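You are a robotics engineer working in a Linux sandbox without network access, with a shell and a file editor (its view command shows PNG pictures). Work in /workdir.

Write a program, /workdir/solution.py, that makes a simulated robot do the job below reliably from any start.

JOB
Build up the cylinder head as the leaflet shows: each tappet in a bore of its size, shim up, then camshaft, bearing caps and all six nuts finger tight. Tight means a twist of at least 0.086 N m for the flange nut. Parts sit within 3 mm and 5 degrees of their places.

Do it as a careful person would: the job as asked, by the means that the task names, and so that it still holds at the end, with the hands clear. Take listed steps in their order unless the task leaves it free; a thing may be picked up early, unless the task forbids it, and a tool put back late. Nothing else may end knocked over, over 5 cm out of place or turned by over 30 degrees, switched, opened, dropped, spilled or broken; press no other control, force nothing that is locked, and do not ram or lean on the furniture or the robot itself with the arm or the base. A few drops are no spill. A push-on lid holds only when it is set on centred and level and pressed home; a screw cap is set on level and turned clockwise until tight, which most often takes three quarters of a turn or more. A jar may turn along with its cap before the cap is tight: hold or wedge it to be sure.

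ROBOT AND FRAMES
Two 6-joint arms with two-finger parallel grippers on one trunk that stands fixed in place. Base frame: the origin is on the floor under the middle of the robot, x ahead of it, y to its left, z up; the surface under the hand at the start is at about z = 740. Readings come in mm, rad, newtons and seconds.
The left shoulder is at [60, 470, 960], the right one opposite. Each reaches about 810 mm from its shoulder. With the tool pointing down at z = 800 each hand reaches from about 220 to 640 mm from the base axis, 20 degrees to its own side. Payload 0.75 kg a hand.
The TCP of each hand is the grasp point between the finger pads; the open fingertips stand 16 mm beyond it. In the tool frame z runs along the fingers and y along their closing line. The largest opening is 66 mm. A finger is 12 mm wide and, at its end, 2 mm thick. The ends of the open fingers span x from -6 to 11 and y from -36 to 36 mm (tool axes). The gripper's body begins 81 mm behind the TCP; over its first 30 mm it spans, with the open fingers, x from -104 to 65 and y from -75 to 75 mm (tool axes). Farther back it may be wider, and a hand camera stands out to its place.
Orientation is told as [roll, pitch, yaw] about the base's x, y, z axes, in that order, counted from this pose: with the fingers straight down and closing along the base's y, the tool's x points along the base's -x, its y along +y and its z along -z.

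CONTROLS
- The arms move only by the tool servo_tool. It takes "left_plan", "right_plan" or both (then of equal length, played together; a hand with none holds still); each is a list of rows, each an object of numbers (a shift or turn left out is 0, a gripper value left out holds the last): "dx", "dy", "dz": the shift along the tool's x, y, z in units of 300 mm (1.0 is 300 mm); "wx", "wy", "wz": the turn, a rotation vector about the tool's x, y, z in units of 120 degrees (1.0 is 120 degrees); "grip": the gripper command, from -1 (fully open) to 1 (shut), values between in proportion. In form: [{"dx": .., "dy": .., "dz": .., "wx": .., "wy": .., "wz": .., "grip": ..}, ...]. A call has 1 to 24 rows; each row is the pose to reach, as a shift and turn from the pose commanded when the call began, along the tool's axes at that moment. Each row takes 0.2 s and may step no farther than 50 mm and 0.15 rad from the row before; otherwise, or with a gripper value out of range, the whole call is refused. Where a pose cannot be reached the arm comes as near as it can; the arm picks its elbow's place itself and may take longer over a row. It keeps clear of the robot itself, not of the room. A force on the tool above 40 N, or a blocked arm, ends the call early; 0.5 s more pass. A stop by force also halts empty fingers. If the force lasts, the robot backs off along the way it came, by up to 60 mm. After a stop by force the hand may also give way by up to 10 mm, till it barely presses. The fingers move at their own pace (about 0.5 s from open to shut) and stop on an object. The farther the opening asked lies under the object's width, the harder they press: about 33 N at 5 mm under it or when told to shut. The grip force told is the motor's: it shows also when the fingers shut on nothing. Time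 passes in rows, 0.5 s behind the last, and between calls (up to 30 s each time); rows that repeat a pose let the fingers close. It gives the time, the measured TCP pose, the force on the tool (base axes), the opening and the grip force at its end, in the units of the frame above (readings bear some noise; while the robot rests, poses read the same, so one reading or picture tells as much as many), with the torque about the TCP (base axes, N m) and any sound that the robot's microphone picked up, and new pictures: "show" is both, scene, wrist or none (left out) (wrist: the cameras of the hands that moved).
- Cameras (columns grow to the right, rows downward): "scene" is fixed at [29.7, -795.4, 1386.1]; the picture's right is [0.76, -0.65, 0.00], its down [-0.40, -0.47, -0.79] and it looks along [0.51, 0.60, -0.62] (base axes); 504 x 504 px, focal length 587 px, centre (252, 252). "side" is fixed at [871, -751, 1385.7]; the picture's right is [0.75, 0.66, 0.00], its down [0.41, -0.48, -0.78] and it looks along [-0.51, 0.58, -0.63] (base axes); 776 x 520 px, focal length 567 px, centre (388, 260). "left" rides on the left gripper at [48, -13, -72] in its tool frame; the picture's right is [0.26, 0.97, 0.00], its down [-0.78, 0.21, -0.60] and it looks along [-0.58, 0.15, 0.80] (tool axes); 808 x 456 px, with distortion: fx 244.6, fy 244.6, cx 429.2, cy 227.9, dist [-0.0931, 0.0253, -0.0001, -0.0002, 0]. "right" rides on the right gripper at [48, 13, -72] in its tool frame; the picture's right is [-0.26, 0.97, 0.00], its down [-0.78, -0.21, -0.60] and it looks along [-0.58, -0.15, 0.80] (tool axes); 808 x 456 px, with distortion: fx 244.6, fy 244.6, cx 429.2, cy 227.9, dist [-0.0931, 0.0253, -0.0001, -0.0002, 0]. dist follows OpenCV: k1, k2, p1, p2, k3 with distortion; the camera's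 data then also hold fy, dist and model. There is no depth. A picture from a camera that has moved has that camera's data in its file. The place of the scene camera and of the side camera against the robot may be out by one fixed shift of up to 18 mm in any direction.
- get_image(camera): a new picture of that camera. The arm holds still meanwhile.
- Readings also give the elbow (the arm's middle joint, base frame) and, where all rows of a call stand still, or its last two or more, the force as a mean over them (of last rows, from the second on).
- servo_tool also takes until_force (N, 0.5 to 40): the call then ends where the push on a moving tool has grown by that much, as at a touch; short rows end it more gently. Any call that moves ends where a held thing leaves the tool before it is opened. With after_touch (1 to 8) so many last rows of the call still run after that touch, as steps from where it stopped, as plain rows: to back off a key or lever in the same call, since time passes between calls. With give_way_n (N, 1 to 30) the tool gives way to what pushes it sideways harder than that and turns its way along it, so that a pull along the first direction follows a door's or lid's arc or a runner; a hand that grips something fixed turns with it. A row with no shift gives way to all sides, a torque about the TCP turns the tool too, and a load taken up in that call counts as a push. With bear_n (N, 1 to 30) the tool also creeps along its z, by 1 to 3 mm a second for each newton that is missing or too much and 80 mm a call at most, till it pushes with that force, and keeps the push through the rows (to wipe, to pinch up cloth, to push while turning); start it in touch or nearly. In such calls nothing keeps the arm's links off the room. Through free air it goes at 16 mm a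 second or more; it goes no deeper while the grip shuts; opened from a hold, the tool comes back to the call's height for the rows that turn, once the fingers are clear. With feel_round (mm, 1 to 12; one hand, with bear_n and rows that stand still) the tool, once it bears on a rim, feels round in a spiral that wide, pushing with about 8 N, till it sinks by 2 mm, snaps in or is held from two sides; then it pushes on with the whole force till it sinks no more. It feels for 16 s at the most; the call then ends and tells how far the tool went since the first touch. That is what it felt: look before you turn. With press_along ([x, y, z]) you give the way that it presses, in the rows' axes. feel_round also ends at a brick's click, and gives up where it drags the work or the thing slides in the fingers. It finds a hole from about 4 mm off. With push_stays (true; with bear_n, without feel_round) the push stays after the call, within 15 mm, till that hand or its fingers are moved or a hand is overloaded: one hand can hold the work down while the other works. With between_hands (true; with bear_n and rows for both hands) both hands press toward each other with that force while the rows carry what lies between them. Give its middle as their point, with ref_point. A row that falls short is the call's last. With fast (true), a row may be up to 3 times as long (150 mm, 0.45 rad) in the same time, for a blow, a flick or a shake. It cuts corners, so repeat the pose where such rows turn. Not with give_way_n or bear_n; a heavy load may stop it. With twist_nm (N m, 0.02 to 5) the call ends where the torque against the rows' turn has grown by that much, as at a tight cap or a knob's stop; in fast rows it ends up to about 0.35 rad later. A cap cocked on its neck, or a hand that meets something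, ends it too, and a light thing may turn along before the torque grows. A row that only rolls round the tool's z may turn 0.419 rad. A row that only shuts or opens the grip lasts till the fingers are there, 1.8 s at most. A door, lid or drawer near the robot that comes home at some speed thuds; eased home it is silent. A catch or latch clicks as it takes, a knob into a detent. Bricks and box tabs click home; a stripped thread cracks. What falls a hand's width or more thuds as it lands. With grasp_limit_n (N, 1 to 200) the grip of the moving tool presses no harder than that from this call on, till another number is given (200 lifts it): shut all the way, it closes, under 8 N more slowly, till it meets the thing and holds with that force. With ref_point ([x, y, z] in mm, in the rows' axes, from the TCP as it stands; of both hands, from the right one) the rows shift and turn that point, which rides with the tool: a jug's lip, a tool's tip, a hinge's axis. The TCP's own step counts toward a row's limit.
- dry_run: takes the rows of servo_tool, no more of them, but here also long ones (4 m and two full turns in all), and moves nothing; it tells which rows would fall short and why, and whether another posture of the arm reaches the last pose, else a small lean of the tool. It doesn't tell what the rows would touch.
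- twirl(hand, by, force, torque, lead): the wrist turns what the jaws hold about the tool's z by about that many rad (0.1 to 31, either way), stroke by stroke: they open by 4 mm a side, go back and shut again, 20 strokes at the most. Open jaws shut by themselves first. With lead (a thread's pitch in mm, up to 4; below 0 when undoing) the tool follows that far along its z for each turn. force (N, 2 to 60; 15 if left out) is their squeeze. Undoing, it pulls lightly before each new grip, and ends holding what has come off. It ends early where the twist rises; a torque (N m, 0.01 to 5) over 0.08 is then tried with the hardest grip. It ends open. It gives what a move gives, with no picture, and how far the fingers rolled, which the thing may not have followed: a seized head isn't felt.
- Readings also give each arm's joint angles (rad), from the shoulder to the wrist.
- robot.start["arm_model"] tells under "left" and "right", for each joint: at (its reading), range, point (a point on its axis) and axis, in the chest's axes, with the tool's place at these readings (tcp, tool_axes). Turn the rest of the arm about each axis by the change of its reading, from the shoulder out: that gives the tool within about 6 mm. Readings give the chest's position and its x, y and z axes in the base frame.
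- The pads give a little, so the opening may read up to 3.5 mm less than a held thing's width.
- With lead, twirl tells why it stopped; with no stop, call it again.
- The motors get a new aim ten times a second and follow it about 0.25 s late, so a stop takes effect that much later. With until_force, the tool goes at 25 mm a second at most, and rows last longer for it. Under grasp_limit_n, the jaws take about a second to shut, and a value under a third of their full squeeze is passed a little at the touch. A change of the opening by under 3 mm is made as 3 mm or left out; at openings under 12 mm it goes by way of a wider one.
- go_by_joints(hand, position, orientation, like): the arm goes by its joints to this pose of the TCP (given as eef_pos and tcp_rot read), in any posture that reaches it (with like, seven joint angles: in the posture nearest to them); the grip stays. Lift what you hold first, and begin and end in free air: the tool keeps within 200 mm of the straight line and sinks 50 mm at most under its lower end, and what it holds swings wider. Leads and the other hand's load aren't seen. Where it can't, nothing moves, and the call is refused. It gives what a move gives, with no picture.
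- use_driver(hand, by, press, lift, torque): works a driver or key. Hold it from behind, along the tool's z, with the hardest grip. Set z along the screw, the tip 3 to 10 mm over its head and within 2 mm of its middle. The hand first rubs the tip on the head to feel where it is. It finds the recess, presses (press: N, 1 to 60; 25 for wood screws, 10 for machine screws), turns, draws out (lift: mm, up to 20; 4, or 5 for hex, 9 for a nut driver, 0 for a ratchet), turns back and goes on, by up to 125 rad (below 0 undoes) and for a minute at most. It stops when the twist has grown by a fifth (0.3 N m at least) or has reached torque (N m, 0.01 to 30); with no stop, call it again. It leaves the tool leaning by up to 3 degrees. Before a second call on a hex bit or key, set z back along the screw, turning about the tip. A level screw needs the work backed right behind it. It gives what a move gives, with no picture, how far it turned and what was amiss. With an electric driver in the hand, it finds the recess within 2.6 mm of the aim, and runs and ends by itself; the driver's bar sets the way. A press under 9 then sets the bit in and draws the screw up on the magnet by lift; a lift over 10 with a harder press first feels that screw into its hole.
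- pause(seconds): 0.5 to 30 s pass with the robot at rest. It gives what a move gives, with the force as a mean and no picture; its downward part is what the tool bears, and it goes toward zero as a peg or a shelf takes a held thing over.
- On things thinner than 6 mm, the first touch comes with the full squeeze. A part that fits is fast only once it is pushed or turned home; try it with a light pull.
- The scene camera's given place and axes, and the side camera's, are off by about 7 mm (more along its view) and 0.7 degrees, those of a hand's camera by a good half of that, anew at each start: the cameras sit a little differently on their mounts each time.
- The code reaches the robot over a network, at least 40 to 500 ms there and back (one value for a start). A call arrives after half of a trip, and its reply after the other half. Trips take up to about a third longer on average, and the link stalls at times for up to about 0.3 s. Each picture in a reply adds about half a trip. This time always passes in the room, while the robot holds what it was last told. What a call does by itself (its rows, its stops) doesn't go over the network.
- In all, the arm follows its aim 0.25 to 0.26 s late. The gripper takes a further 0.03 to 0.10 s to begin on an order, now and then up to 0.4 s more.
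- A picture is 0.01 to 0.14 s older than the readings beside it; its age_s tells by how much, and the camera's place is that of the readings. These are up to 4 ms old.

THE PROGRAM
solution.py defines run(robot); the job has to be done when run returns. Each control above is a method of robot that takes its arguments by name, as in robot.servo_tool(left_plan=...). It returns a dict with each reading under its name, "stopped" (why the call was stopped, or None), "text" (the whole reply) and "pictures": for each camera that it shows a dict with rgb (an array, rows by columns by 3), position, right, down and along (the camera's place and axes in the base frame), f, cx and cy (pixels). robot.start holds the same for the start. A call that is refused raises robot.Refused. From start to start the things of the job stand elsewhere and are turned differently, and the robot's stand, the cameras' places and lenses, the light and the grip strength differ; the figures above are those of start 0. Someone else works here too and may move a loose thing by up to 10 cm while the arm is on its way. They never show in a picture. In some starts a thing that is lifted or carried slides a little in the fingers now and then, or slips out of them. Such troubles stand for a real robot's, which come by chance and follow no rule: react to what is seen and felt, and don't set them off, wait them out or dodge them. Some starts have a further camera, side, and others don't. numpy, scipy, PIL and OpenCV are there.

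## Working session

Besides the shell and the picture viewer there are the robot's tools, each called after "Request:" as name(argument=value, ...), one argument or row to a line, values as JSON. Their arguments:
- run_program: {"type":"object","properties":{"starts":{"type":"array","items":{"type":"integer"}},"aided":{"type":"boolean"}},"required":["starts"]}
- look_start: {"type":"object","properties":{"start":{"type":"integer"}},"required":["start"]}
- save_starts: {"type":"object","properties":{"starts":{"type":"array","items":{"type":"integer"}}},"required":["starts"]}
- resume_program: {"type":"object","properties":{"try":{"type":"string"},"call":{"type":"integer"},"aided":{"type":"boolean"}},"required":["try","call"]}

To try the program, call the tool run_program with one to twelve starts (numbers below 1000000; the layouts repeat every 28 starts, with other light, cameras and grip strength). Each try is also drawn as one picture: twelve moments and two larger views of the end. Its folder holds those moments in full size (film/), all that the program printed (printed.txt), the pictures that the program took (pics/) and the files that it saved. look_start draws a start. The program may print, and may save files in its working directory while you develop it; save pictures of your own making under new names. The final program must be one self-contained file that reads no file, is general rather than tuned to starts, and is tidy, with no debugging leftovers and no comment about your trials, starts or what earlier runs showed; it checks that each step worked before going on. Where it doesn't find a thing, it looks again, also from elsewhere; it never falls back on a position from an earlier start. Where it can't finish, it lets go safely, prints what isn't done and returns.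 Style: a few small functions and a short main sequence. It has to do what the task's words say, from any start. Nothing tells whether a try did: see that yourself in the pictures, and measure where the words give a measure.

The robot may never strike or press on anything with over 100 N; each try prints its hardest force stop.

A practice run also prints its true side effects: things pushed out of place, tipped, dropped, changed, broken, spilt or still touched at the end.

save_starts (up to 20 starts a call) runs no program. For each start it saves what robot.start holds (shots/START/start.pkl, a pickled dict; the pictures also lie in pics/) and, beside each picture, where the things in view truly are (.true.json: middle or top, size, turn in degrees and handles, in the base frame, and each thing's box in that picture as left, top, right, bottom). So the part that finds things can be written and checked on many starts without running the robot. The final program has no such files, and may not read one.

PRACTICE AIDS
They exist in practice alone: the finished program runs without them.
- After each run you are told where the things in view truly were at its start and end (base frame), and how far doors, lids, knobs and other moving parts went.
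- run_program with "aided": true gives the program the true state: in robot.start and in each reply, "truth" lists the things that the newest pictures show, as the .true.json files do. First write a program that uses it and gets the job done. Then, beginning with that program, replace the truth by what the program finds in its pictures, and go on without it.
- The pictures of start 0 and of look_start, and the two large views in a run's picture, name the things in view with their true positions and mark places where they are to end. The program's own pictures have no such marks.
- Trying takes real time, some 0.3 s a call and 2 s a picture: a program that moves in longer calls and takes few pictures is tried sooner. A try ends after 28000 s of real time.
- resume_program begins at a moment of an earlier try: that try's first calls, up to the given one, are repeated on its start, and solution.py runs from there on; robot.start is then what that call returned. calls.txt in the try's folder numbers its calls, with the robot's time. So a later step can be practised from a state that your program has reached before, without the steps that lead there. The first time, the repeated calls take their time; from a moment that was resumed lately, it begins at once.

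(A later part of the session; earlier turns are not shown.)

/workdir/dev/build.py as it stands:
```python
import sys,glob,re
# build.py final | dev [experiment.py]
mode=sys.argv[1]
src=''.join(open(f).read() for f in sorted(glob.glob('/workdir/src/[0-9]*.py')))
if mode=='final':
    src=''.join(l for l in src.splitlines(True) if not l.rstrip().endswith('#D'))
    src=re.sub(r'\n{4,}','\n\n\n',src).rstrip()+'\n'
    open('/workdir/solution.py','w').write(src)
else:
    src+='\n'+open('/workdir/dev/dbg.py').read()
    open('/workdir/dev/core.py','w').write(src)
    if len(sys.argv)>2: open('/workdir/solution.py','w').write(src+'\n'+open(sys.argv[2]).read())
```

```bash
cd /workdir; cat src/7_job.py
```

```text
# ---------------------------------------------------------------- the job

BENCH_MIDDLE = np.array([500.0, -40.0, DECK])
CAMSHAFT_WEIGHT, THREAD_PITCH = 13.0, 1.25


def find_head(view, centre, span, yaws):
    frames = [upright(centre, yaw) for yaw in yaws]
    match = sweep(view, HEAD, frames, span, 6, [0.1, 0.1, 0.1, 40, 40, 40], 4)[0]
    trace("find_head", match[:2], match.frame[:3, 3]) #D
    return match.frame if match.share > 0.5 and match.count > 120 else None


def find_camshaft(view, frames):
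    """Sweeps for the camshaft; as its lobes repeat, one way of lining them up has to match clearly best."""
    shifts = [shift(along * X) for along in (-52, -40, -12, 0, 12, 40, 52)]
    turns = [turn(roll * DEG * X) for roll in range(0, 360, 20)]
    repeats = [shift(92 * step * X) @ turn(120 * step * DEG * X) @ spin for step in (-1, 0, 1) for spin in spins(2)]
    first = sweep(view, CAMSHAFT.shape, frames, 270, 6, STANDING, 12)[0]
    for moves in (shifts, turns, repeats, turns, repeats):
        if first.count < 55:
            return []
        matches = [fit([(view, CAMSHAFT.shape)], first.frame @ move, [0.3, 0.1, 0.1, 8, 8, 8]) for move in moves]
        *_, second, first = sorted(matches, key=lambda match: match.evidence)
    return [first] if first.evidence > second.evidence + 6 else []


def calibrate_arm(arm, arms, gauge):
    """Finds the head, and learns from several sights of it how the arm's readings err."""
    for along in (0, 120, -120):
        arm.swing(arm.vantage(BENCH_MIDDLE + along * Y, 330))
        seen = find_head(arm.view(), BENCH_MIDDLE + along * Y, 200, np.arange(66, 115, 6) * DEG)
        if seen is not None:
            break
    else:
        raise Trouble("the cylinder head was not found")
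    gauge = gauge or Gauge(arms, upright([*seen[:2, 3], DECK], heading(seen)))
    gauge.add(arm, seen)
    for along, distance, *angles in ((0, 230, 45, 0, 0), (60, 200, 35, 35, 0), (-60, 200, 35, -35, 0),
                                     (60, 210, 5, 0, 50), (-60, 210, 5, 0, -50)):
        arm.swing(arm.vantage(carried(gauge.head, [along, 0, 30]), distance, *np.radians(angles)))
        seen = find_head(arm.view(), gauge.head[:3, 3], 24, [heading(gauge.head)])
        if seen is not None:
            trace("before", deviation(gauge.head, seen)) #D
            gauge.add(arm, seen)
    trace("offsets", np.degrees(arm.offsets), gauge.head[:3, 3], np.degrees(heading(gauge.head))) #D
    arm.swing(arm.parking)
    return gauge


class Job:
    def __init__(self, robot):
        self.arms = Arm(robot, "left"), Arm(robot, "right")
        self.scene, self.last_seen = Scene(self.arms, upright(BENCH_MIDDLE, 90 * DEG)), {}
        self.lost, self.empty_spots, self.swerves = set(), [], itertools.cycle((0, 0.6, -0.6))
        self.drift = np.eye(4)

    def calibrate(self):
        gauge = None
        for arm in self.arms:
            arm.jump(arm.parking)
            arm.find_mount()
        for arm in self.arms:
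            gauge = calibrate_arm(arm, self.arms, gauge)
        self.scene.head = gauge.head
        beside = [330, 60, -60], [330, 20, -60], [20, 165, -60], [-330, 0, -60], [-330, 60, -60]
        self.last_seen = {kind.name: carried(gauge.head, offset) for kind, offset in zip(KINDS, beside)}

    # ------------------------------------------------------------ moving

    def park(self, arm):
        if length(arm.tool[:3, 3] - arm.parking[:3, 3]) > 60:
            self.cross(arm, arm.parking)

    def travel(self, arm, tool):
        self.park(self.arms[arm is self.arms[0]])
        self.drift = np.eye(4)
        self.cross(arm, tool)

    def cross(self, arm, tool):
        """Rises as far as the things on the way need, swings across and comes down to the pose."""
        reach = EASY_REACH if arm.weight else FULL_REACH
        for height in range(780, 1060, 20):
            start, end = (arm.drawn_in(raised(end, max(height - end[2, 3], 0)), reach) for end in (arm.tool, tool))
            if self.scene.leeway(arm, [arm.motors_for(start), *arm.arc(start, end)]) > 18:
                break
        trace("cross", arm.side, height, tool[:3, 3], level=1) #D
        if height > arm.tool[2, 3]:
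            arm.slide(start, 12)
        arm.swing(end)
        if height > tool[2, 3]:
            arm.slide(tool, 10)

    def recover(self):
        """Gets the arms going again after a stop, and notes a part that has left the fingers."""
        stopped = any(arm.astray for arm in self.arms)
        for arm in self.arms:
            if arm.load and arm.opening < arm.hold.width - 6:
                self.forget(arm.load)
                arm.load, arm.weight = None, 0.0
            if arm.astray:
                arm.slide(raised(arm.tool, 40 + arm.weight), 8)
            if stopped:
                with contextlib.suppress(Trouble):
                    arm.jump(arm.drawn_in(arm.tool, EASY_REACH))

    # ------------------------------------------------------------ looking

    def look(self, arm):
        view = arm.view()
        view.blinds += self.scene.things()
        return view

    def forget(self, part):
        trace("LOST", part.kind.name, part.frame[:3, 3], versus(part)) #D
        self.scene.parts.remove(part)
        self.last_seen[part.kind.name] = part.middle
        self.lost.add(part.kind.name)

    def sightings(self, view, kind, centre, span):
        """The matches for parts of a sort round this point, the best first; a part that was lost may lie in any way."""
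        lost, levels, matches = kind.name in self.lost, [BENCH + 2], []
        if lost and HEAD.distance(carried(inverse(self.scene.head), [*centre, DECK])) < span:
            levels += [DECK, DECK + kind.aim + next(seat.frame[2, 3] for seat in SEATS if seat.kind is kind)]
        for lying, level in itertools.product(kind.rests if lost or kind is CAMSHAFT else kind.rests[:1], levels):
            poses = [upright([*centre, level], yaw) @ lying.frame for yaw in lying.yaws]
            for frames in np.array_split(poses, len(poses) if span < 50 else 1):
                tries = max(12 * len(frames) // len(poses), 2)
                found = (find_camshaft(view, frames) if kind is CAMSHAFT else
                         sweep(view, kind.shape, frames, span, lying.step, FALLEN if lost else STANDING, tries))
                matches += [match for match in found if kind is CAMSHAFT or abs(match.frame[2, 3] - frames[0, 2, 3]) < 18]
        return sorted(matches, key=lambda match: -match.grade)

    def is_new(self, view, part):
        eye = view.camera[:3, 3]
        return all(length(np.cross(other.middle - eye, unit(part.middle - eye))) > 12 for other in self.scene.parts)

    def survey(self, view, centre):
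        """Adds the parts that stand round this point and are not known yet."""
        for kind in KINDS:
            doubtful = kind.name in self.lost and kind is not CAMSHAFT
            share, count = (0.53, 140) if kind is CAMSHAFT else (0.55, 35) if doubtful else (0.7, 44)
            for match in self.sightings(view, kind, centre, 150) if self.scene.missing(kind) else []:
                part = Part(kind, match.frame)
                failures = sum(length(part.middle - spot) < 15 for spot in self.empty_spots)
                if (match.share > share + 0.07 * failures and match.count > count and (match.grade > 4 or not doubtful)
                        and self.is_new(view, part) and self.scene.missing(kind)):
                    trace("found", kind.name, match[:2], match.grade, part.middle, np.degrees(lean(part.frame)), versus(part)) #D
                    self.scene.add(part, kind.name not in self.lost)
                    if doubtful:
                        self.identify(part)
                        break

    def close_up(self, part):
        """Brings a hand's camera as near to a part as there is room for, each time from another side."""
        arm, swerve = self.arms[int(part.middle[1] < 0)], next(self.swerves)
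        for distance in range(120, 300, 15):
            tool = arm.vantage(part.middle, distance, 15 * DEG, swerve)
            if self.scene.clearance(tool[None], gripper_points(0, 66), None, 20)[0] > 15:
                break
        self.travel(arm, tool)
        arm.grip(66)
        return arm

    def identify(self, part):
        """Finds from close by how a part lies that fell or was turned over, and whether it is there at all."""
        arm = self.close_up(part)
        self.forget(part)
        view = self.look(arm)
        for match in self.sightings(view, part.kind, part.middle[:2], 36):
            found = Part(part.kind, match.frame)
            if match.share > 0.58 and match.count > 40 and self.is_new(view, found):
                trace("IDENTIFIED", match[:2], match.grade, found.middle, np.degrees(lean(found.frame)), versus(found)) #D
                keep("identify", view, arm, self, part=part, match=match) #D
                self.empty_spots = [spot for spot in self.empty_spots if length(spot - found.middle) > 15]
                return self.scene.add(found, False)
        trace("NOT IDENTIFIED") #D
        keep("identify", view, arm, self, part=part, match=match) #D
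        self.empty_spots.append(part.middle)

    def find_bare_spots(self, arm):
        """Looks for free bench where this arm moves with most ease."""
        centre = np.array([400, 400 * arm.way, BENCH + 2])
        self.travel(arm, arm.vantage(centre - 40 * X, 290, 0))
        spots = centre + np.mgrid[-80:101:20, -160:161:20, :1].reshape(3, -1).T
        self.scene.bare_spots = sorted(filter(self.look(arm).is_bare, spots), key=lambda spot: length(spot - centre))[:1]
        trace("BARE", self.scene.bare_spots) #D

    def search(self, kind, views):
        """Looks over the bench, from where the parts of this sort are likeliest, until all are known."""
        offsets = [(0, 0)] * 2 + sorted(itertools.product(range(-330, 331, 110), range(-900, 901, 180)), key=length)
        centres = [centre for centre in self.last_seen[kind.name][:2] + offsets
                   if 200 < centre[0] < self.scene.head[0, 3] + 230 and abs(centre[1]) < 620]
        for centre in (2 * centres)[:views]:
            if not self.scene.missing(kind):
                return
            arm = self.arms[int(centre[1] < 0)]
            self.travel(arm, arm.vantage(np.r_[centre, BENCH + 15], 255, 10 * DEG, next(self.swerves) * (kind is not CAMSHAFT)))
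            if arm.opening < 60:
                arm.grip(66)
            view = self.look(arm)
            keep("survey", view, arm, self, centre=centre) #D
            self.survey(view, centre)

    def locate(self, arm, part, needed=True):
        """Finds a loose part again, close to where it was last seen."""
        view, before = self.look(arm), part.frame
        match = refind(view, part.kind.shape, part.guesses, part.spread(STANDING))
        trace("locate", match[:2], deviation(part.frame, match.frame)) #D
        keep("locate", view, arm, self, part=part, match=match) #D
        if match.share > (0.3 if part.kind is CAMSHAFT else 0.45) and match.count > 15:
            part.frame = match.frame
        elif needed:
            self.forget(part)
            self.empty_spots.append(part.middle)
            raise Trouble(f"the {part.kind.name} is not where it was")
        if apart(before, part.frame)[0] > (25 if part.fallen else 10) * DEG:
            raise Trouble(f"the {part.kind.name} has turned")

    def find_drift(self, view):
        """Notes the small motion from where the head is known to be to where this picture has it."""
        head = self.scene.head
        pivot = shift(carried(inverse(head), view.camera[:3, 3] + 100 * view.camera[:3, 2]))
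        match = fit([(view, HEAD)], self.drift @ head, [0.01, 0.01, 0.01, 2, 2, 2], pivot=pivot)
        trace("head", match[:2], deviation(self.scene.head, match.frame)) #D
        if match.count > 40 and match.share > 0.4:
            self.drift = match.frame @ inverse(head)

    def find_load(self, arm, by_head):
        """Finds how the part lies in the fingers, and where the head is."""
        part, view = arm.load, self.look(arm)
        if by_head:
            self.find_drift(view)
        view.of_load = True
        match = find_in_hand(view, part.kind.shape, part.frame, part.spread(IN_HAND), arm.grasp @ shift(PAD))
        trace("in hand", match[:2], deviation(arm.hold.tool @ shift(PAD), inverse(match.frame) @ arm.tool @ shift(PAD)), "w", arm.opening, "lean", np.degrees(lean(match.frame)), versus(part)) #D
        keep("hand", view, arm, self, part=part, match=match) #D
        if match.share > 0.3 and match.count > 30 and not part.rolled:
            part.frame, arm.grasp = match.frame, inverse(match.frame) @ arm.tool

    def check_load(self, arm, by_head=False):
        """A part that has slid in the fingers needs a new plan."""
        self.find_load(arm, by_head)
        if np.any(apart(arm.hold.tool @ shift(PAD), arm.grasp @ shift(PAD)) > [7 * DEG, 4]):
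            arm.hold = arm.hold._replace(tool=arm.grasp)
            raise Trouble(f"the {arm.load.kind.name} has slid in the fingers")

    def inspect(self, arm, part, home):
        """Finds a part that was let go; gives how far over its home it sits, or infinity if it is not in line."""
        view = self.look(arm)
        self.find_drift(view)
        match = refind(view, part.kind.shape, [*part.guesses, self.drift @ home], part.spread(SEATED))
        ray, aside = unit(match.frame[:3, 3] - view.camera[:3, 3]), (self.drift @ home - match.frame)[:2, 3]
        depth = np.clip(ray[:2] @ aside / (ray[:2] @ ray[:2] + 0.15), -4, 4) * (part.kind is NUT)
        part.frame = inverse(self.drift) @ shift(depth * ray) @ match.frame
        error = to_six(inverse(home) @ part.frame)
        trace("inspect", match[:2], error * [57, 57, 57, 1, 1, 1], versus(part)) #D
        keep("inspect", view, arm, self, part=part, match=match) #D
        if match.share < 0.3:
            self.forget(part)
            raise Trouble(f"the {part.kind.name} is gone")
        in_line = length(error[3:5]) < 2.5 and length(error[:2]) < (14 if part.kind in (CAMSHAFT, NUT) else 5) * DEG
        return error[5] if in_line else np.inf

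    # ------------------------------------------------------------ handling

    def reach_for(self, arm, part, hold):
        """Brings the open fingers round a part; gives by how much the pads miss their place on it."""
        above = raised(part.frame @ hold.tool, 45)
        arm.grip(self.scene.widest(above, hold.width, part, 28))
        self.travel(arm, above)
        self.locate(arm, part)
        arm.grip(self.scene.widest(part.frame @ hold.tool, hold.width, part, 8 if part.fallen else 16))
        arm.slide(raised(part.frame @ hold.tool, 10))
        self.locate(arm, part)
        for _ in range(2):
            arm.centre(part.frame @ hold.tool, PAD, 1.0)
            arm.lower(part.frame @ hold.tool, PAD)
            arm.centre(raised(part.frame @ hold.tool, -1), PAD, 1.5)
            self.locate(arm, part, needed=False)
            error = to_six(shift(-PAD) @ inverse(arm.tool) @ part.frame @ hold.tool @ shift(PAD))
            trace("grasp error", error * [57, 57, 57, 1, 1, 1], versus(part)) #D
            if length(error[3:]) < 3.5:
                return error
        raise Trouble(f"the fingers missed the {part.kind.name}")

    def take(self, arm, part, hold):
        part.frame = self.scene.choose_stop(arm, part, hold, [Stop(part.frame)]).frame
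        error = self.reach_for(arm, part, hold)
        arm.grip(0, 3)
        trace("shut", arm.opening, hold.width) #D
        if not -3.5 < arm.opening - hold.width < 2.5:
            arm.let_go(hold.width + 8)
            raise Trouble(f"the fingers did not close on the {part.kind.name}")
        arm.grasp = hold.tool @ shift(PAD) @ inverse(from_six(error * [0, 1, 0, 1, 0, 1])) @ shift(-PAD)
        arm.load, arm.hold, part.rolled = part, hold, part.fallen

    def lift(self, arm):
        arm.weight = CAMSHAFT_WEIGHT * (arm.load.kind is CAMSHAFT)
        for rise in (1, 35)[not arm.weight:]:
            arm.slide(raised(arm.tool, rise))
        self.check_load(arm)

    def put(self, arm, stop):
        """Sets the held part down at a stop and lets go; if it doesn't go in, it tries a little to each side."""
        part, by_head = arm.load, stop.frame[2, 3] > DECK - 25
        self.travel(arm, raised(stop.frame @ arm.grasp, stop.guided + 25))
        self.check_load(arm, by_head)
        across = unit((stop.frame @ arm.grasp)[:3, 1] * [1, 1, 0])
        for ahead, aside in ((0, 0), (1.8, 0.5), (-1.8, 0.5), (0, -1.3), (3.5, 0), (-3.5, 0)):
            frame = shift(ahead * np.cross(across, Z) + aside * across) @ stop.frame
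            arm.slide(raised(self.drift @ frame @ arm.grasp, stop.guided + 8), 4)
            for within in (1.2, 0.6) if stop.guided else (1.2,):
                self.check_load(arm, by_head)
                tool, foot = self.drift @ frame @ arm.grasp, inverse(arm.grasp)[:3, 3]
                arm.centre(raised(tool, stop.guided + 3), foot, within)
            arm.lower(raised(tool, 0 if stop.guided else -2), foot, stop.guided)
            self.find_load(arm, by_head)
            trace("lowered", deviation(self.drift @ stop.frame, part.frame)) #D
            if part.frame[2, 3] - (self.drift @ frame)[2, 3] < (part.kind.leeway if stop.guided else 10 if part.rolled else 5):
                return self.release(arm)
        raise Trouble(f"the {part.kind.name} would not go down")

    def roll(self, arm, stop):
        """Turns the camshaft where it lies in its saddles."""
        axis = [*arm.load.frame[:2, 3], stop.frame[2, 3] - CAMSHAFT.aim]
        arm.slide(pose(stop.frame[:3, :3], axis) @ arm.grasp)
        self.release(arm)

    def press(self, part):
        """Pushes with shut fingers on a part that has jammed in its seat."""
        arm, tool = self.scene.plan_touch(part)
        arm.grip(0)
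        self.travel(arm, raised(tool, 25))
        self.find_drift(self.look(arm))
        arm.slide(raised(self.drift @ tool, 6))
        arm.lower(raised(self.drift @ tool, -5), PAD)
        arm.slide(raised(arm.tool, 50))
        arm.grip(self.scene.widest(arm.tool, 0, part, 48))
        return arm

    def release(self, arm):
        arm.let_go(self.scene.widest(arm.tool, arm.opening + 1, arm.load))
        arm.slide(raised(arm.tool, 35))

    def transfer(self, part, seat, arm):
        """Makes the next move that brings a part nearer to its seat; an arm may hold it already."""
        if part.fallen and not (arm or part.moves):
            self.find_bare_spots(self.arms[int(part.middle[1] < 0)])
        route, bedded = self.scene.plan(part, seat, bool(arm)), self.scene.bedded(part)
        if not arm:
            arm = route.arm
            if route.cost == np.inf:
                self.forget(part)
                raise Trouble(f"no way to bring the {part.kind.name} to its place")
            self.take(arm, part, route.hold)
            if not bedded:
                self.lift(arm)
        stop = self.scene.choose_stop(arm, part, arm.hold, route.stops + self.scene.dumps(arm))
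        trace("STOP", "roll" if bedded and not arm.weight else "seat" if stop.guided else "relay", stop.frame[:3, 3], "lean", np.degrees(lean(stop.frame)), stop.short, "hand", 180 - np.degrees(lean(arm.tool)), 180 - np.degrees(lean(stop.frame @ arm.hold.tool))) #D
        if bedded and not arm.weight:
            self.roll(arm, stop)
        else:
            self.put(arm, stop)
        part.frame, part.moves = pose(stop.frame[:3, :3], part.frame[:3, 3]), part.moves + 1
        if stop.tips:
            self.identify(part)
        elif stop.guided and self.sits(arm, part, seat):
            part.seat = seat
        elif stop.guided and self.scene.jammed(part, seat) and self.sits(self.press(part), part, seat):
            part.seat = seat

    def sits(self, arm, part, seat):
        """Whether a part is down in its seat, or a nut on its thread; the camshaft is rolled true while a hand can."""
        home = self.scene.head @ seat.frame
        home = pose((part.frame if part.kind in (CAP, NUT) else home)[:3, :3], home[:3, 3])
        if self.inspect(arm, part, home) > (NUT.entry - 2 if part.kind is NUT else 2.5):
            return False
        if part.kind not in (CAMSHAFT, NUT):
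            part.frame = home
        return not (part.kind is CAMSHAFT and lean(part.frame) > 3.5 * DEG and part.moves < 6
                    and self.scene.route(part, self.scene.goals(seat, False)).cost < np.inf)

    def next_part(self, seat):
        """The loose part for this seat: the one that is on its way, or else the nearest; it may have dropped in."""
        self.search(seat.kind, 80)
        if self.scene.missing(seat.kind):
            raise Missing(f"a {seat.kind.name} is nowhere to be seen")
        where = (self.scene.head @ seat.frame)[:3, 3]
        loose = [part for part in self.scene.parts if part.kind is seat.kind and not part.seat]
        part = min(loose, key=lambda part: length(part.middle - where) + 1000 * (not part.moves))
        if not (part.moves or part.fallen) and length((part.frame[:3, 3] - where)[:2]) < 8:
            part.seat = seat if self.sits(self.close_up(part), part, seat) else None
        return part

    def fill(self, seat):
        """Moves parts until one sits in this seat, and tightens it if it is a nut."""
        for _ in range(12):
            part = next((part for part in self.scene.parts if part.seat is seat), None)
            if part:
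                return self.tighten(part) if part.kind is NUT else None
            arm = next((arm for arm in self.arms if arm.load), None)
            part = arm.load if arm else self.next_part(seat)
            if not part.seat:
                self.transfer(part, seat, arm)
        raise Trouble(f"the {seat.kind.name} does not sit right")

    def tighten(self, nut):
        """Runs a nut down in strokes of a sixth of a turn, until it stays and forces the fingers apart."""
        arm, hold, azimuth = self.scene.plan_strokes(nut)
        home = self.scene.head @ nut.seat.frame
        arm.grip(24)
        self.travel(arm, upright(nut.frame[:3, 3] + 28 * Z, azimuth - SIXTH / 2) @ hold.tool)
        height = np.clip(self.inspect(arm, nut, pose(nut.frame[:3, :3], home[:3, 3])), 0, NUT.entry)
        foot, angle = upright((self.drift @ home)[:3, 3], azimuth), (azimuth - heading(nut.frame)) % SIXTH
        trace("TIGHTEN", arm.side, tilt_of(hold), np.degrees(azimuth), np.degrees(angle), float(height)) #D
        arm.slide(foot @ upright(height * Z, -angle) @ hold.tool, 4)
        arm.grip(0)
        arm.follow(arm.stroke(raised(foot, height), hold.tool, angle, SIXTH))
        trim = 0.0
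        for _ in range(60):
            tight = arm.ratchet(raised(foot, height + trim), hold.tool, height < 1.2)
            trim = np.clip(trim + ((foot @ hold.tool)[2, 3] + height - arm.tool[2, 3]) / 3, -3, 3)
            height = max(height - THREAD_PITCH / 6, 0)
            if tight:
                break
        arm.let_go(24)
        arm.slide(raised(arm.tool, 30))
        nut.frame = upright(foot[:3, 3], heading(arm.tool))
        if not (self.inspect(arm, nut, upright(home[:3, 3], heading(arm.tool))) < 2 and tight):
            raise Trouble("the flange nut is not tight")

    # ------------------------------------------------------------ persisting

    def persist(self, tries, step, *arguments):
        """Does a step, and begins it again when it goes wrong."""
        for left in reversed(range(tries)):
            try:
                self.recover()
                return step(*arguments)
            except Trouble as trouble:
                trace("TROUBLE", trouble) #D
                self.troubled(trouble) #D
                self.scene.snags += [arm.tool for arm in self.arms]
                if isinstance(trouble, Missing) or not left:
                    raise

    def withdraw(self, arm):
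        """Puts down what the hand still holds and takes it out of the way."""
        if arm.load:
            stops = [Stop(frame) for frame in self.scene.relays(arm.load)] + self.scene.dumps(arm)
            self.put(arm, self.scene.choose_stop(arm, arm.load, arm.hold, stops))
        arm.grip(min(arm.opening + 8, 66))
        self.park(arm)


def run(robot):
    robot = Spy(robot) #D
    job, undone = Job(robot), list(SEATS)
    try:
        job.persist(3, job.calibrate)
        for kind in KINDS:
            job.persist(3, job.search, kind, 8)
        save(job, "found") #D
        for seat in SEATS:
            job.persist(15, job.fill, seat)
            del undone[0]
            save(job, "seat%d" % (15 - len(undone))) #D
    except Trouble as trouble:
        print(f"Stopped: {trouble}. Not done:", ", ".join(seat.kind.name for seat in undone))
    for arm in job.arms:
        with contextlib.suppress(Trouble):
            job.persist(3, job.withdraw, arm)
    trace("END", len(undone)) #D
```

```bash
cd /workdir; cat src/1_geometry.py src/5_parts.py; cat dev/tb.sh dev/br.sh dev/dt.sh dev/res.sh dev/go.sh
```

```text
"""Builds up the cylinder head: tappets, camshaft, bearing caps and nuts.

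The hand cameras match the edges of simple models of the parts. The bolted head
serves as a gauge by which both arms learn the errors of their joints.
Lengths are in mm and angles in rad; a pose is a 4 x 4 matrix.
"""
import contextlib
import functools
import itertools
from collections import namedtuple

import cv2
import numpy as np
from scipy.spatial.transform import Rotation

X, Y, Z = np.eye(3)
DEG, SIXTH = np.pi / 180, np.pi / 3
DOWN = np.diag([-1.0, 1.0, -1.0, 1.0])


class Trouble(Exception):
    """A step that did not work."""


class Missing(Trouble):
    """A part that is nowhere to be seen."""


# ---------------------------------------------------------------- geometry

def length(v):
    return np.sqrt(np.einsum("...i,...i", v, v))


def unit(v):
    return v / (length(v)[..., None] + 1e-12)


def pose(rotation, position):
    result = np.eye(4)
    result[:3, :3], result[:3, 3] = rotation, position
    return result


def shift(vector):
    return pose(np.eye(3), vector)


def turn(vector):
    return pose(cv2.Rodrigues(np.array(vector, float))[0], 0)


def spins(count):
    return np.array([turn(2 * np.pi * index / count * Z) for index in range(count)])


def from_six(six):
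    return shift(six[3:]) @ turn(six[:3])


def to_six(frame):
    return np.r_[Rotation.from_matrix(frame[:3, :3]).as_rotvec(), frame[:3, 3]]


def inverse(frame):
    return pose(frame[:3, :3].T, -frame[:3, :3].T @ frame[:3, 3])


def carried(frame, points):
    """Where the points lie that ride with a frame, or with each of many frames."""
    origin = frame[:3, 3] if frame.ndim == 2 else frame[:, None, :3, 3]
    return np.asarray(points, float) @ np.swapaxes(frame[..., :3, :3], -1, -2) + origin


def apart(one, other):
    """By what angle and how far two poses differ."""
    return length(to_six(inverse(one) @ other).reshape(2, 3))


def heading(frame):
    return np.arctan2(frame[1, 0], frame[0, 0])


def lean(frame):
    return np.arccos(np.clip(frame[..., 2, 2], -1, 1))


def upright(position, yaw=0.0):
    return shift(position) @ turn(yaw * Z)


def raised(frame, height):
    return shift(height * Z) @ frame


def pointing(azimuth, tilt, skew=0.0):
    """Tool axes with the fingers down, then swung out towards the azimuth by the tilt."""
    return turn(azimuth * Z) @ turn(skew * X) @ turn(-tilt * Y) @ DOWN


# ---------------------------------------------------------------- parts

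PAD = np.array([3.0, 0.0, 13.0])
UPRIGHT, ON_SIDE, ON_END, OVER = np.eye(4), turn(90 * DEG * Y), turn(90 * DEG * X), turn(180 * DEG * X)

Hold = namedtuple("Hold", "tool width cost")
Rest = namedtuple("Rest", "frame yaws step")
Seat = namedtuple("Seat", "kind frame")


class Kind(namedtuple("Kind", "name shape spins holds rolls rests entry aim leeway")):
    """A sort of part.

    spins: the turns that leave it as it is; holds: the ways to take it; rolls: more holds, to turn it over;
    rests: the ways it can lie, the usual one first. The rest are heights over its seat: where it enters
    its guide, where it is to be let go, and by how much it may fall short of that.
    """


class Part:
    def __init__(self, kind, frame):
        self.kind, self.frame, self.seat = kind, frame, None
        self.moves, self.rolled = 0, False

    @property
    def middle(self):
        return carried(self.frame, self.kind.shape.middle)

    @property
    def fallen(self):
        return self.rolled or self.kind is not CAMSHAFT and bool(lean(self.frame) > 35 * DEG)

    @property
    def guesses(self):
        """Where it may be by now; the camshaft may have rolled."""
        return [self.frame @ turn(roll * DEG * X) for roll in range(0, 360, 20 if self.kind is CAMSHAFT else 360)]

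    def spread(self, usual):
        return LOOSE if self.kind is CAMSHAFT else FALLEN if usual is STANDING and lean(self.frame) > 4 * DEG else usual


def pinches(width, lowest, azimuth=0.0, middle=0.0, cost=0.0, step=5):
    """Holds from above at all tilts, with the fingertips that far over the part's foot."""
    holds = []
    for tilt in np.arange(-40, 71, step):
        tool = shift(middle) @ pointing(azimuth, tilt * DEG) @ shift(-PAD)
        tool = raised(tool, lowest - carried(tool, [[7.8, 0, FINGERTIP], [-1.5, 0, FINGERTIP]])[:, 2].min())
        holds.append(Hold(tool, width, cost + abs(tilt) / 200 + max(abs(tilt) - 20, 0) / 50))
    return holds


def rolls(width, point, closing, cost=0.0):
    """Holds on a point of a part from all round a closing line, which is the y of that pose."""
    return [Hold(shift(point) @ closing @ pointing(0, tilt * DEG) @ shift(-PAD), width, cost)
            for tilt in range(0, 360, 10)]


def lobe_holds():
    """Holds on the lobe at the camshaft's balance point; with its nose slanting away from the hand it would slip."""
    holds = []
    for roll, azimuth, tilt in itertools.product(range(-180, 180, 10), (0, np.pi), range(-35, 36, 5)):
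        askew = (roll + 30) * DEG
        ahead, behind = np.maximum(np.array([16.3, -16.3]) * np.cos(askew) + 7, 16.4)
        depth = np.clip(16.3 * np.sin(askew) + 2, 3.5, 7)
        lobe = shift(BORE_SIDE * X) @ turn(roll * DEG * X) @ shift([0, (ahead - behind) / 2, -depth])
        if not 0.4 < np.sin(askew) < 0.7:
            holds.append(Hold(lobe @ pointing(azimuth, tilt * DEG) @ shift(-PAD), ahead + behind,
                              abs(tilt) / 75 + abs(np.sin(2 * askew)) / 2.5))
    return holds


def rest(height, turned, yaws, step):
    """The part turned so and lifted till it just lies on a top; it is sought at these yaws, in steps of so many mm."""
    return Rest(shift(height * Z) @ turned, np.radians(yaws), step)


def tappet(name, radius):
    holds = pinches(2 * radius, 16) + pinches(2 * radius, 21, cost=0.6)
    rests = [rest(0, UPRIGHT, [0], 3), rest(27, OVER, [0], 3), rest(radius, ON_SIDE, range(0, 360, 12), 3)]
    return Kind(name, tappet_shape(radius), spins(72), holds,
                rolls(2 * radius, 13.5 * Z, UPRIGHT) + rolls(27, 13.5 * Z, ON_END)[:1], rests, BORE_DEPTH, 8, 3.5)


LARGE, SMALL = tappet("large tappet", 16.5), tappet("small tappet", 14)
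CAMSHAFT = Kind("camshaft", camshaft_shape(), spins(1), lobe_holds(), [],
                [rest(height, UPRIGHT, range(0, 180, 4), 6) for height in (38, 21)], 14, 1.5, 10)
CAP = Kind("bearing cap", cap_shape(), spins(2),
           sum((pinches(15.8, 10, np.pi / 2, -back * Y, back / 100) for back in (0, 12, 24)), []),
           rolls(62, 10 * Z, UPRIGHT, 0.3) + rolls(15.8, [0, 20, 10], turn(90 * DEG * Z)),
           [rest(0, UPRIGHT, range(0, 180, 12), 3.5), rest(20, OVER, range(0, 180, 12), 3.5),
            rest(7.9, ON_SIDE, range(0, 360, 12), 3.5), rest(31.85, ON_END, range(0, 180, 15), 3.5)], 32.4, 2, 26)
NUT = Kind("flange nut", nut_shape(), spins(6), pinches(13, 3.2, SIXTH / 2),
           rolls(13, 7 * Z, turn(SIXTH / 2 * Z)) + rolls(14, 7 * Z, UPRIGHT) + rolls(12, 6 * Z, ON_END)[:6],
           [rest(0, UPRIGHT, [0, 20, 40], 2), rest(12, OVER, [0], 2)]
           + [rest(7.2, ON_SIDE @ spin, range(0, 360, 20), 2.5) for spin in spins(24)[:4]], 12.4, 7, 2.5)
KINDS = LARGE, SMALL, CAMSHAFT, CAP, NUT

SEATS = ([Seat(LARGE, shift([saddle + BORE_SIDE, 0, -BORE_DEPTH])) for saddle in SADDLES]
         + [Seat(SMALL, shift([saddle - BORE_SIDE, 0, -BORE_DEPTH])) for saddle in SADDLES]
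         + [Seat(CAMSHAFT, shift(SADDLE_TOP * Z))]
         + [Seat(CAP, shift([saddle, 0, SADDLE_TOP])) for saddle in SADDLES]
         + [Seat(NUT, shift([saddle, way * STUD_SIDE, SADDLE_TOP + 20])) for way in (-1, 1) for saddle in SADDLES])
for d in /workdir/runs/$1*; do echo "== $(basename $d)"; grep -E "TROUBLE|SAVED|END|sound" $d/trace.txt | sed 's/^\[\([0-9]*\) [^]]*\]/\1/; s/stopped in row.*hand): //; s/; the commanded.*//; s/ (the readings.*//; s/TROUBLE the //; s/SAVED seat\([0-9]*\) .*/#\1/; s/SAVED found.*/#f/' | awk '/#/{printf "%s ",$2; next} {printf "[%s] ",$0} END{print ""}'; done
# brief trace: sh br.sh RUN from to [extra-exclude]
sh /workdir/dev/tr.sh $1 "^[0-9]* *(send|before|find_head|cross|centre|lower |cradle|locate|in hand|head |shut|mount|offsets|SAVED|grasp|found${4:+|$4})" 400 | awk -v a=${2:-0} -v b=${3:-99999} '$1>=a && $1<=b' | sed 's/TRUE \[\([^]]*\)\] yaw [^ ]* tilt \([^ ]*\) off.*/T[\1] \2/; s/\.0\([],]\)/\1/g; s/stopped in row.*hand): //; s/; the commanded.*//' | cut -c1-120
# detailed trace: sh dt.sh RUN from to [exclude]
sh /workdir/dev/tr.sh $1 "${4:-xxxx}" 400 | awk -v a=$2 -v b=$3 '$1>=a && $1<=b' | sed 's/  */ /g; s/send \(.\)[a-z]* /\1/; s/\.0\([],]\)/\1/g; s/stopped in row.*hand): //; s/; the commanded.*//; s/, / /g' | cut -c1-135
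# sh res.sh FOLDER STATE first last most calls [extra.py]
cat > /workdir/dev/y4.py <<F
_STATE.update(most=$5,last=$6)
def run(robot):
    robot=Spy(robot);job=load(robot,'/workdir/runs/$1/$2.pkl')
    try:
        for i in range($3,$4):
            job.persist(15,job.fill,SEATS[i]);save(job,'seat%d'%i)
    except (Trouble,SystemExit) as t: trace('END',t)
F
[ -n "$7" ] && cat /workdir/dev/$7 >> /workdir/dev/y4.py
sh /workdir/dev/go.sh y4.py; grep "SAVED $2 " /workdir/runs/$1/trace.txt
cd /workdir; cat dev/lab.py dev/$1 > tmp/exp.py; python3 dev/build.py dev tmp/exp.py; python3 -m py_compile solution.py && echo built
```

```bash
cd /workdir; cat src/3_vision.py; cat dev/dr.py; cat dev/y2.py
```

```text
# ---------------------------------------------------------------- vision

STANDING, SEATED = [0.004, 0.004, 0.2, 8, 8, 2], [0.03, 0.03, 0.1, 3, 3, 5]
LOOSE, FALLEN, IN_HAND = [0.1, 0.1, 0.1, 6, 6, 6], [0.1, 0.1, 0.2, 8, 8, 3], [0.02, 0.04, 0.02, 2, 0.7, 2]


class View:
    """A picture with its camera's pose and the things (shape, pose) that may block its sight."""

    def __init__(self, picture, camera, blinds=()):
        self.rgb, self.camera, self.blinds = picture["rgb"], camera, list(blinds)
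        self.focal = np.array([picture["f"], picture.get("fy", picture["f"])])
        self.centre = np.array([picture["cx"], picture["cy"]]) - 0.5
        self.lens = picture.get("dist", np.zeros(5))
        self.size = np.array(self.rgb.shape[1::-1])
        self.cache, self.of_load = {}, False

    def pixels(self, points):
        """Where points of the base frame appear; far outside if they are out of sight."""
        local = carried(inverse(self.camera), points)
        flat = local[..., :2] / np.maximum(local[..., 2:], 1)
        square = (flat ** 2).sum(-1, keepdims=True)
        flat = flat * (1 + square * (self.lens[0] + square * self.lens[1]))
        return np.where((local[..., 2:] > 15) & (square < 4.4), flat * self.focal + self.centre, -99)

    def grey(self, colour):
        if colour not in self.cache:
            self.cache[colour] = cv2.GaussianBlur(colour(self.rgb.astype(np.float32)), (0, 0), 0.6)
        return self.cache[colour]

    def slopes(self, colour, blur):
        """The way in which the picture gets brighter, with strong edges all counted alike."""
        if (colour, blur) not in self.cache:
            grey = cv2.GaussianBlur(self.grey(colour), (0, 0), blur)
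            slopes = np.dstack([cv2.Sobel(grey, -1, 1, 0), cv2.Sobel(grey, -1, 0, 1)]) * (blur / 3.2)
            slopes /= length(slopes)[..., None] + 25
            self.cache[colour, blur] = np.pad(slopes[1:-1, 1:-1], ((1, 1), (1, 1), (0, 0)))
        return self.cache[colour, blur]

    def shows(self, points, own=None):
        """Which points are in the picture and not behind anything but their own shape."""
        pixels = self.pixels(points)
        seen = ((pixels > 3) & (pixels < self.size - 4)).all(1)
        for shape, frame in self.blinds:
            local = carried(inverse(frame), np.r_[points[seen], self.camera[None, :3, 3]])
            if shape is not own and np.all((local.max(0) > shape.low) & (local.min(0) < shape.high)):
                seen[seen] = ~shape.hides(local[:-1], local[-1], 0.5)
        return seen

    def is_bare(self, spot):
        """Whether the top round this point is in sight and shows no edge."""
        patch = spot + np.mgrid[-45:46:2, -45:46:2, :1].reshape(3, -1).T
        if not self.shows(patch[::9]).all():
            return False
        slopes = cv2.remap(self.slopes(brightness, 1.5), self.pixels(patch)[None].astype(np.float32), None, cv2.INTER_LINEAR)
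        return length(slopes).max() < 0.3

    def edges(self, shape, frame, blind=True):
        """The visible samples: points, pixels, the way to the brighter side, and whether that is known."""
        eye = carried(inverse(frame), self.camera[:3, 3])
        rows = shape.samples(eye)
        rays = unit(eye - rows[:, :3])
        facing = (rays * rows[:, 9:12]).sum(1)
        mirrored = (2 * facing[:, None] * rows[:, 9:12] - rays) @ frame[2, :3]
        dull = (np.abs(rows[:, 12]) == SHINY) & (mirrored < 0.08)
        rows[dull, 12] = 0
        keen = shape.dull and (self.of_load or shape.dull is not shape.colour and abs(frame[2, 2]) < 0.5)
        rows = rows[(facing > 0.08) & (~dull | bool(keen))]
        if shape.colour is not not_black:
            rows = rows[~shape.hides(rows[:, :3], eye)]
        if blind:
            rows = rows[self.shows(carried(frame, rows[:, :3]), shape)]
        pixels, along, inward = (self.pixels(carried(frame, rows[:, :3] + 0.1 * step))
                                 for step in (0, rows[:, 3:6], rows[:, 6:9]))
        normals = unit((along - pixels)[:, ::-1] * [-1, 1])
        flipped = ((inward - pixels) * normals).sum(1) * np.where(rows[:, 12] < 0, -1, 1) < 0
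        return rows[:, :3], pixels, np.where(flipped[:, None], -normals, normals), rows[:, 12] != 0


def seek(grey, pixels, normals, signed, reach):
    """How far along its normal each sample's edge lies in the picture, and how strong it is."""
    steps = np.arange(-reach - 1, reach + 1.01, 0.5)
    profile = 0
    for aside in (-1, 0, 1):
        spots = (pixels + aside * normals[:, ::-1] * [-1, 1])[:, None] + steps[:, None] * normals[:, None]
        profile += cv2.remap(grey, spots.astype(np.float32), None, cv2.INTER_LINEAR, borderMode=cv2.BORDER_REPLICATE) / 3
    rise = profile[:, 2:] - profile[:, :-2]
    rise = np.where(signed[:, None], rise, np.abs(rise))
    before, middle, after, steps = rise[:, :-2], rise[:, 1:-1], rise[:, 2:], steps[2:-2]
    peaks = (middle >= after) & (middle > before) & (middle > 4)
    merit = peaks * np.sqrt(np.abs(middle)) * np.exp(-0.7 * (steps / reach) ** 2)
    top = np.arange(len(pixels)), merit.argmax(1)
    bend = np.minimum(before[top] - 2 * middle[top] + after[top], -1e-6)
    return steps[top[1]] + np.clip((before[top] - after[top]) / bend, -1, 1) / 4, middle[top] * peaks[top]


class Match(namedtuple("Match", "count share frame grade")):
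    """How many of a shape's visible samples, and what share of them, lie on edges in this pose.

    The grade also weighs how strong these edges are and how exactly they are met.
    """

    @property
    def score(self):
        return self.count * self.share

    @property
    def evidence(self):
        """By how many the count exceeds what chance would give."""
        return self.count * (1 - 0.35 / max(self.share, 0.01))


def best(matches):
    return max(matches, key=lambda match: match.score)


def fit(sights, guess, spread, reaches=(6, 4, 3, 2, 2), pivot=np.eye(4)):
    """Moves a pose till the edges lie on those of the pictures; sights are pairs (view, shape).

    spread tells how far it may turn about and shift along the pivot's axes, which ride with the shape.
    A seventh unknown takes up how far blur lets all bright faces bleed into the dark.
    """
    start, drift, stiffness = guess @ pivot, np.zeros(7), np.diag(0.5 / np.square([*spread, 0.15]))
    for reach in reaches:
        frames = start @ [from_six(drift[:6] + way) for way in np.eye(7, 6, -1) * 1e-4] @ inverse(pivot)
        rows = []
        for view, shape in sights:
            points, pixels, normals, signed = view.edges(shape, frames[0])
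            if len(points) < 8:
                return Match(0, 0.0, guess, -np.inf)
            found = seek(view.grey(shape.colour), pixels, normals, signed, reach)
            if shape.dull:
                found = np.where(signed, found, seek(view.grey(shape.dull), pixels, normals, signed, reach))
            rates = ((view.pixels(carried(frames[1:], points)) - pixels) * normals).sum(2) * 1e4
            rows.append(np.r_[found, rates, [signed]])
        (gaps, strength), rates = np.split(np.hstack(rows), [2])
        step = np.zeros(7)
        for _ in range(6):
            trusted = rates * np.minimum(strength / 20, 1) / (1 + ((gaps - step @ rates) * 4 / reach) ** 2)
            step = np.linalg.solve(trusted @ rates.T + stiffness, trusted @ gaps - stiffness @ drift)
        drift[:6] += step[:6]
    gaps = gaps - step @ rates
    found, grades = (strength > 6) & (np.abs(gaps) < 1), strength / (strength + 25) * np.exp(-2 * gaps ** 2)
    return Match(found.sum(), found.mean(), start @ from_six(drift[:6]) @ inverse(pivot), (grades - 0.2).sum())


def sweep(view, shape, frames, span, step, spread, tries):
    """Shifts these poses over a level grid and fits the shape where it matches best; the best comes first."""
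    ticks = np.arange(-span, span + 0.1, step)
    grid = np.stack(np.meshgrid(ticks, ticks, [0]), -1)[:, :, 0]
    pitch = step * view.focal[0] / length(frames[0][:3, 3] - view.camera[:3, 3])
    slopes, merits = view.slopes(shape.colour, round(np.clip(0.6 * pitch, 1, 3), 1)), []
    for frame in frames:
        points, _, normals, signed = view.edges(shape, frame, blind=False)
        chosen = np.flatnonzero(signed)[::1 + signed.sum() // 64]
        merit = np.zeros(grid.shape[:2])
        for point, normal in zip(carried(frame, points[chosen]), normals[chosen]):
            rise = cv2.remap(slopes, view.pixels(point + grid).astype(np.float32), None, cv2.INTER_LINEAR) @ normal
            merit += rise * np.abs(rise) / len(chosen)
        merits.append(merit)
    merit, which = np.max(merits, axis=0), np.argmax(merits, axis=0)
    peaks = np.argwhere((merit >= cv2.dilate(merit, np.ones((5, 5)))) & (merit > 0))
    peaks = sorted(map(tuple, peaks), key=lambda peak: -merit[peak])[:tries]
    reaches = (int(1.5 * pitch) + 3, 4, 3, 2, 2)
    guesses = [shift(grid[peak]) @ frames[which[peak]] for peak in peaks] or frames[:1]
    matches = [fit([(view, shape)], guess, spread, reaches, pose(guess[:3, :3].T, shape.middle)) for guess in guesses]
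    return sorted(matches, key=lambda match: -match.score)


def refind(view, shape, guesses, spread):
    """Finds a thing close to one of these poses; it counts as tipped only if that matches clearly better."""
    pivot = pose(guesses[0][:3, :3].T, shape.middle)
    plain = best([fit([(view, shape)], guess, spread, pivot=pivot) for guess in guesses]
                 + sweep(view, shape, guesses, 9, 1.5, spread, 2))
    if plain.share > 0.85:
        return plain
    tips = [turn(tilt * DEG * turn(way * DEG * Z)[:3, 0]) for tilt in (0, 10, 20, 30) for way in range(0, 360, 30)]
    tipped = sweep(view, shape, guesses[0] @ pivot @ tips[11:] @ inverse(pivot), 12, 1.5, LOOSE, 4)[0]
    return tipped if tipped.score > 1.25 * plain.score else plain


def find_in_hand(view, shape, guess, spread, pivot):
    """Finds a part that may have slid between the pads, or turned about their closing line (the pivot's y)."""
    plain = best(fit([(view, shape)], guess, spread, reaches, pivot) for reaches in ((2, 2, 2), (4, 3, 2, 2), (8, 5, 3, 2)))
    turns = [turn(angle * DEG * Y) for angle in range(-48, 49, 4)]
    rough = sweep(view, shape, guess @ pivot @ turns @ inverse(pivot), 10.5, 1.5, LOOSE, 4)[0]
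    slip = from_six(to_six(inverse(guess @ pivot) @ rough.frame @ pivot) * [0, 1, 0, 1, 0, 1])
    slid = fit([(view, shape)], guess @ pivot @ slip @ inverse(pivot), spread, pivot=pivot)
    return slid if slid.score > 1.15 * plain.score else plain
from core import *
import re,sys,glob
A=Arm.__new__(Arm);A.weight=0;A.shoulder=np.zeros(3)
J=[int(c) for c in sys.argv[2]]
for f in sorted(glob.glob('/workdir/runs/%s*/trace.txt'%sys.argv[1])):
  for side in('right',):
    R=[];last=None
    for m in re.finditer(r'\[(\d+) [^\]]*\] +send %s (\d+) at \[(.*?)\] e \[(.*?)\] q \[(.*?)\]'%side,open(f).read()):
        e,q=(np.array(m[i].split(),float) for i in(4,5))
        if int(m[2])==2 and last is not None:
            s,fr=A.leads(q/1000);d=q-last;R.append(np.r_[int(m[1]),np.where((abs(d)>2)&(abs(d)<40),e-1000*(s+np.sign(d)*fr),np.nan),np.sign(d)])
        last=q
    R=np.array(R)
    for j in J:
        o=[]
        for k in range(0,1400,100):
            r=R[(R[:,0]//100==k//100)&np.isfinite(R[:,j])]
            o.append('/'.join('%d'%np.median(r[r[:,6+j]==s,j]).round() if (r[:,6+j]==s).sum()>0 else '' for s in(-1,1)))
        print(f[-12:-10],j,' '.join(o))
_STATE.update(most=14,last=1900)
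```

```bash
cd /workdir; python3 dev/build.py final && cp solution.py tmp/final_036.py && wc solution.py; dev/py dr.py 036 3 | cut -c1-200; sh dev/tb.sh 036 | cut -c1-900
```

```text
 1641 10653 84118 solution.py
56 3 3/-10 16/-9 4/-8 3/-8 0/-5 -2/-13 1/-5 3/-4 2/-4 0/-15 9/-6 / / /
57 3 / 2/-12 / 2/-4 3/-6 2/-8 0/-5 3/-5 2/-5 3/-4 2/-5 /-2 1/-5 1/-4
58 3 / 1/-12 12/-4 3/-6 / / / / / / / / / /
60 3 / /-3 /-3 -2/-8 1/-11 2/-7 7/-6 8/-3 1/-6 1/-3 5/-10 / / /
65 3 4/-3 / / / / / / / / / / / / /
67 3 10/-2 17/-5 13/-1 5/-13 5/-4 5/-6 3/-8 5/-7 -1/-15 15/-6 3/-12 3/-3 6/-6 /
68 3 1/-6 / 6/-3 8/-12 9/ 3/-9 6/-3 27/0 3/-5 /1 10/-7 31/-3 10/-19 /
70 3 8/-2 9/-2 6/-3 8/-9 22/0 -1/-8 4/2 20/-2 4/-3 3/-11 -3/-20 2/-19 / /
72 3 8/-9 /-8 1/-4 3/-3 6/-5 10/-1 27/6 11/3 13/3 24/10 17/7 32/6 / /
74 3 / 14/ 3/-8 11/-10 10/-7 8/-7 4/-15 1/-3 8/3 3/-3 13/-12 /-8 / /
79 3 18/-5 5/-1 3/-16 2/-13 -2/-8 2/-12 -1/-9 0/-4 -4/-18 -4/-13 -4/-24 -4/-14 6/-2 /
81 3 / 9/-12 3/0 5/-9 4/-9 0/-12 11/-15 2/ 6/ 13/ 4/ / / /
== 036_start56
#f #0 #1 #2 #3 #4 #5 #6 #7 #8 #9 #10 [643 flange nut has turned] #11 #12 [851 flange nut has turned] #13 #14 #15 [1148 END 0] 
== 036_start57
#f [86 fingers did not close on the large tappet] [91 large tappet is not where it was] #0 #1 [197 large tappet is not where it was] #2 #3 #4 #5 [515 camshaft has turned] [599 camshaft has turned] #6 #7 #8 #9 #10 #11 #12 #13 #14 [1339 force on the tool passed its limit at 40 N] [1342 held thing left the tool] #15 [1416 END 0] 
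== 036_start58
#f #0 #1 #2 #3 #4 #5 [359 held thing left the tool] [366 TROUBLE no way to bring the camshaft to its place] [369 TROUBLE no way to bring the camshaft to its place] [372 TROUBLE no way to bring the camshaft to its place] [375 TROUBLE no way to bring the camshaft to its place] [378 TROUBLE no way to bring the camshaft to its place] [381 TROUBLE no way to bring the camshaft to its place] [384 TROUBLE no way to bring the camshaft to its place] [387 TROUBLE no way to bring the camshaft to its place] [390 TROUBLE no way to bring the camshaft to its place] [393 TROUBLE no way to bring the camshaft to its place] [396 TROUBLE no way to bring the camshaft to its place] [399 TROUBLE no way to bring the camshaft to its place] [402 TROUBLE no way to bring the camshaft to its place] [405 TROUBLE no way to bring the camshaft to its place] 
== 036_start60
#f #0 #1 #2 #3 [218 small tappet is not where it was] #4 #5 #6 #7 #8 [482 bearing cap has slid in the fingers] #9 [509 flange nut has turned] #10 #11 #12 #13 #14 #15 [1080 END 0] 
== 036_start65
#f [89 held thing left the tool] [102 TROUBLE no way to bring the large tappet to its place] [112 TROUBLE no way to bring the large tappet to its place] [120 TROUBLE no way to bring the large tappet to its place] [128 TROUBLE no way to bring the large tappet to its place] [143 TROUBLE no way to bring the large tappet to its place] [151 TROUBLE no way to bring the large tappet to its place] [159 TROUBLE no way to bring the large tappet to its place] [167 TROUBLE no way to bring the large tappet to its place] [187 TROUBLE no way to bring the large tappet to its place] [195 TROUBLE no way to bring the large tappet to its place] [208 TROUBLE no way to bring the large tappet to its place] [221 TROUBLE no way to bring the large tappet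 to its place] [229 TROUBLE no way to bring the large tappet to its place] [237 TROUBLE no way to bring the large tappet to its place] 
== 036_start67
#f #0 #1 #2 #3 #4 [431 held thing left the tool] #5 [600 camshaft has turned] [601 TROUBLE no way to bring the camshaft to its place] [653 camshaft has turned] [659 camshaft has turned] #6 #7 #8 #9 #10 #11 #12 #13 #14 #15 [1340 END 0] 
== 036_start68
#f #0 #1 #2 #3 [267 small tappet is not where it was] [283 small tappet is not where it was] [298 small tappet is not where it was] [371 arm was blocked (hand on something outside)] [407 small tappet has slid in the fingers] #4 #5 #6 #7 #8 #9 #10 [795 flange nut has slid in the fingers] #11 #12 #13 #14 [1195 flange nut has slid in the fingers] [1219 flange nut has slid in the fingers] [1226 flange nut has slid in the fingers] #15 [1305 END 0] 
== 036_start70
#f #0 #1 #2 #3 #4 #5 [568 camshaft has turned] [569 TROUBLE no way to bring the camshaft to its place] #6 #7 #8 #9 #10 [939 flange nut has turned] [944 flange nut has turned] #11 [1056 flange nut has slid in the fingers] [1175 flange nut is not tight] [1185 held thing left the tool] [1202 flange nut is not tight] [1225 flange nut is not tight] [1420 held thing left the tool] [1433 held thing left the tool] #12 [1455 flange nut has turned] #13 #14 [1663 flange nut has turned] [1668 flange nut has turned] #15 [1800 END 0] 
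== 036_start72
#f #0 #1 #2 #3 #4 #5 #6 #7 #8 #9 #10 #11 #12 [923 flange nut would not go down] [1027 flange nut has slid in the fingers] [1175 flange nut has slid in the fingers] [1176 TROUBLE no room for the hand with the flange nut] [1177 TROUBLE no room for the hand with the flange nut] [1178 TROUBLE no room for the hand with the flange nut] [1179 TROUBLE no room for the hand with the flange nut] [1180 TROUBLE no room for the hand with the flange nut] [1181 TROUBLE no room for the hand with the flange nut] [1182 TROUBLE no room for the hand with the flange nut] [1183 TROUBLE no room for the hand with the flange nut] [1184 TROUBLE no room for the hand with the flange nut] [1185 TROUBLE no room for the hand with the flange nut] [1186 TROUBLE no room for the hand with the flange nut] [1187 TROUBLE no room for the hand with the flange nut] 
== 036_start74
#f #0 #1 #2 #3 #4 #5 [436 camshaft has turned] #6 #7 #8 #9 #10 #11 [806 flange nut has slid in the fingers] #12 #13 #14 [1101 flange nut has slid in the fingers] #15 [1175 END 0] 
== 036_start79
#f #0 #1 #2 #3 #4 #5 [419 camshaft has turned] [426 camshaft has turned] [436 camshaft has turned] #6 #7 #8 #9 [712 flange nut would not go down] #10 [792 flange nut is not where it was] #11 [901 flange nut has slid in the fingers] #12 #13 #14 [1196 flange nut has slid in the fingers] #15 [1273 END 0] 
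== 036_start81
#f [59 held thing left the tool] #0 #1 #2 #3 #4 #5 #6 #7 #8 #9 #10 #11 [777 flange nut has slid in the fingers] [781 flange nut has slid in the fingers] #12 #13 #14 [1047 flange nut has slid in the fingers] #15 [1153 END 0] 
```

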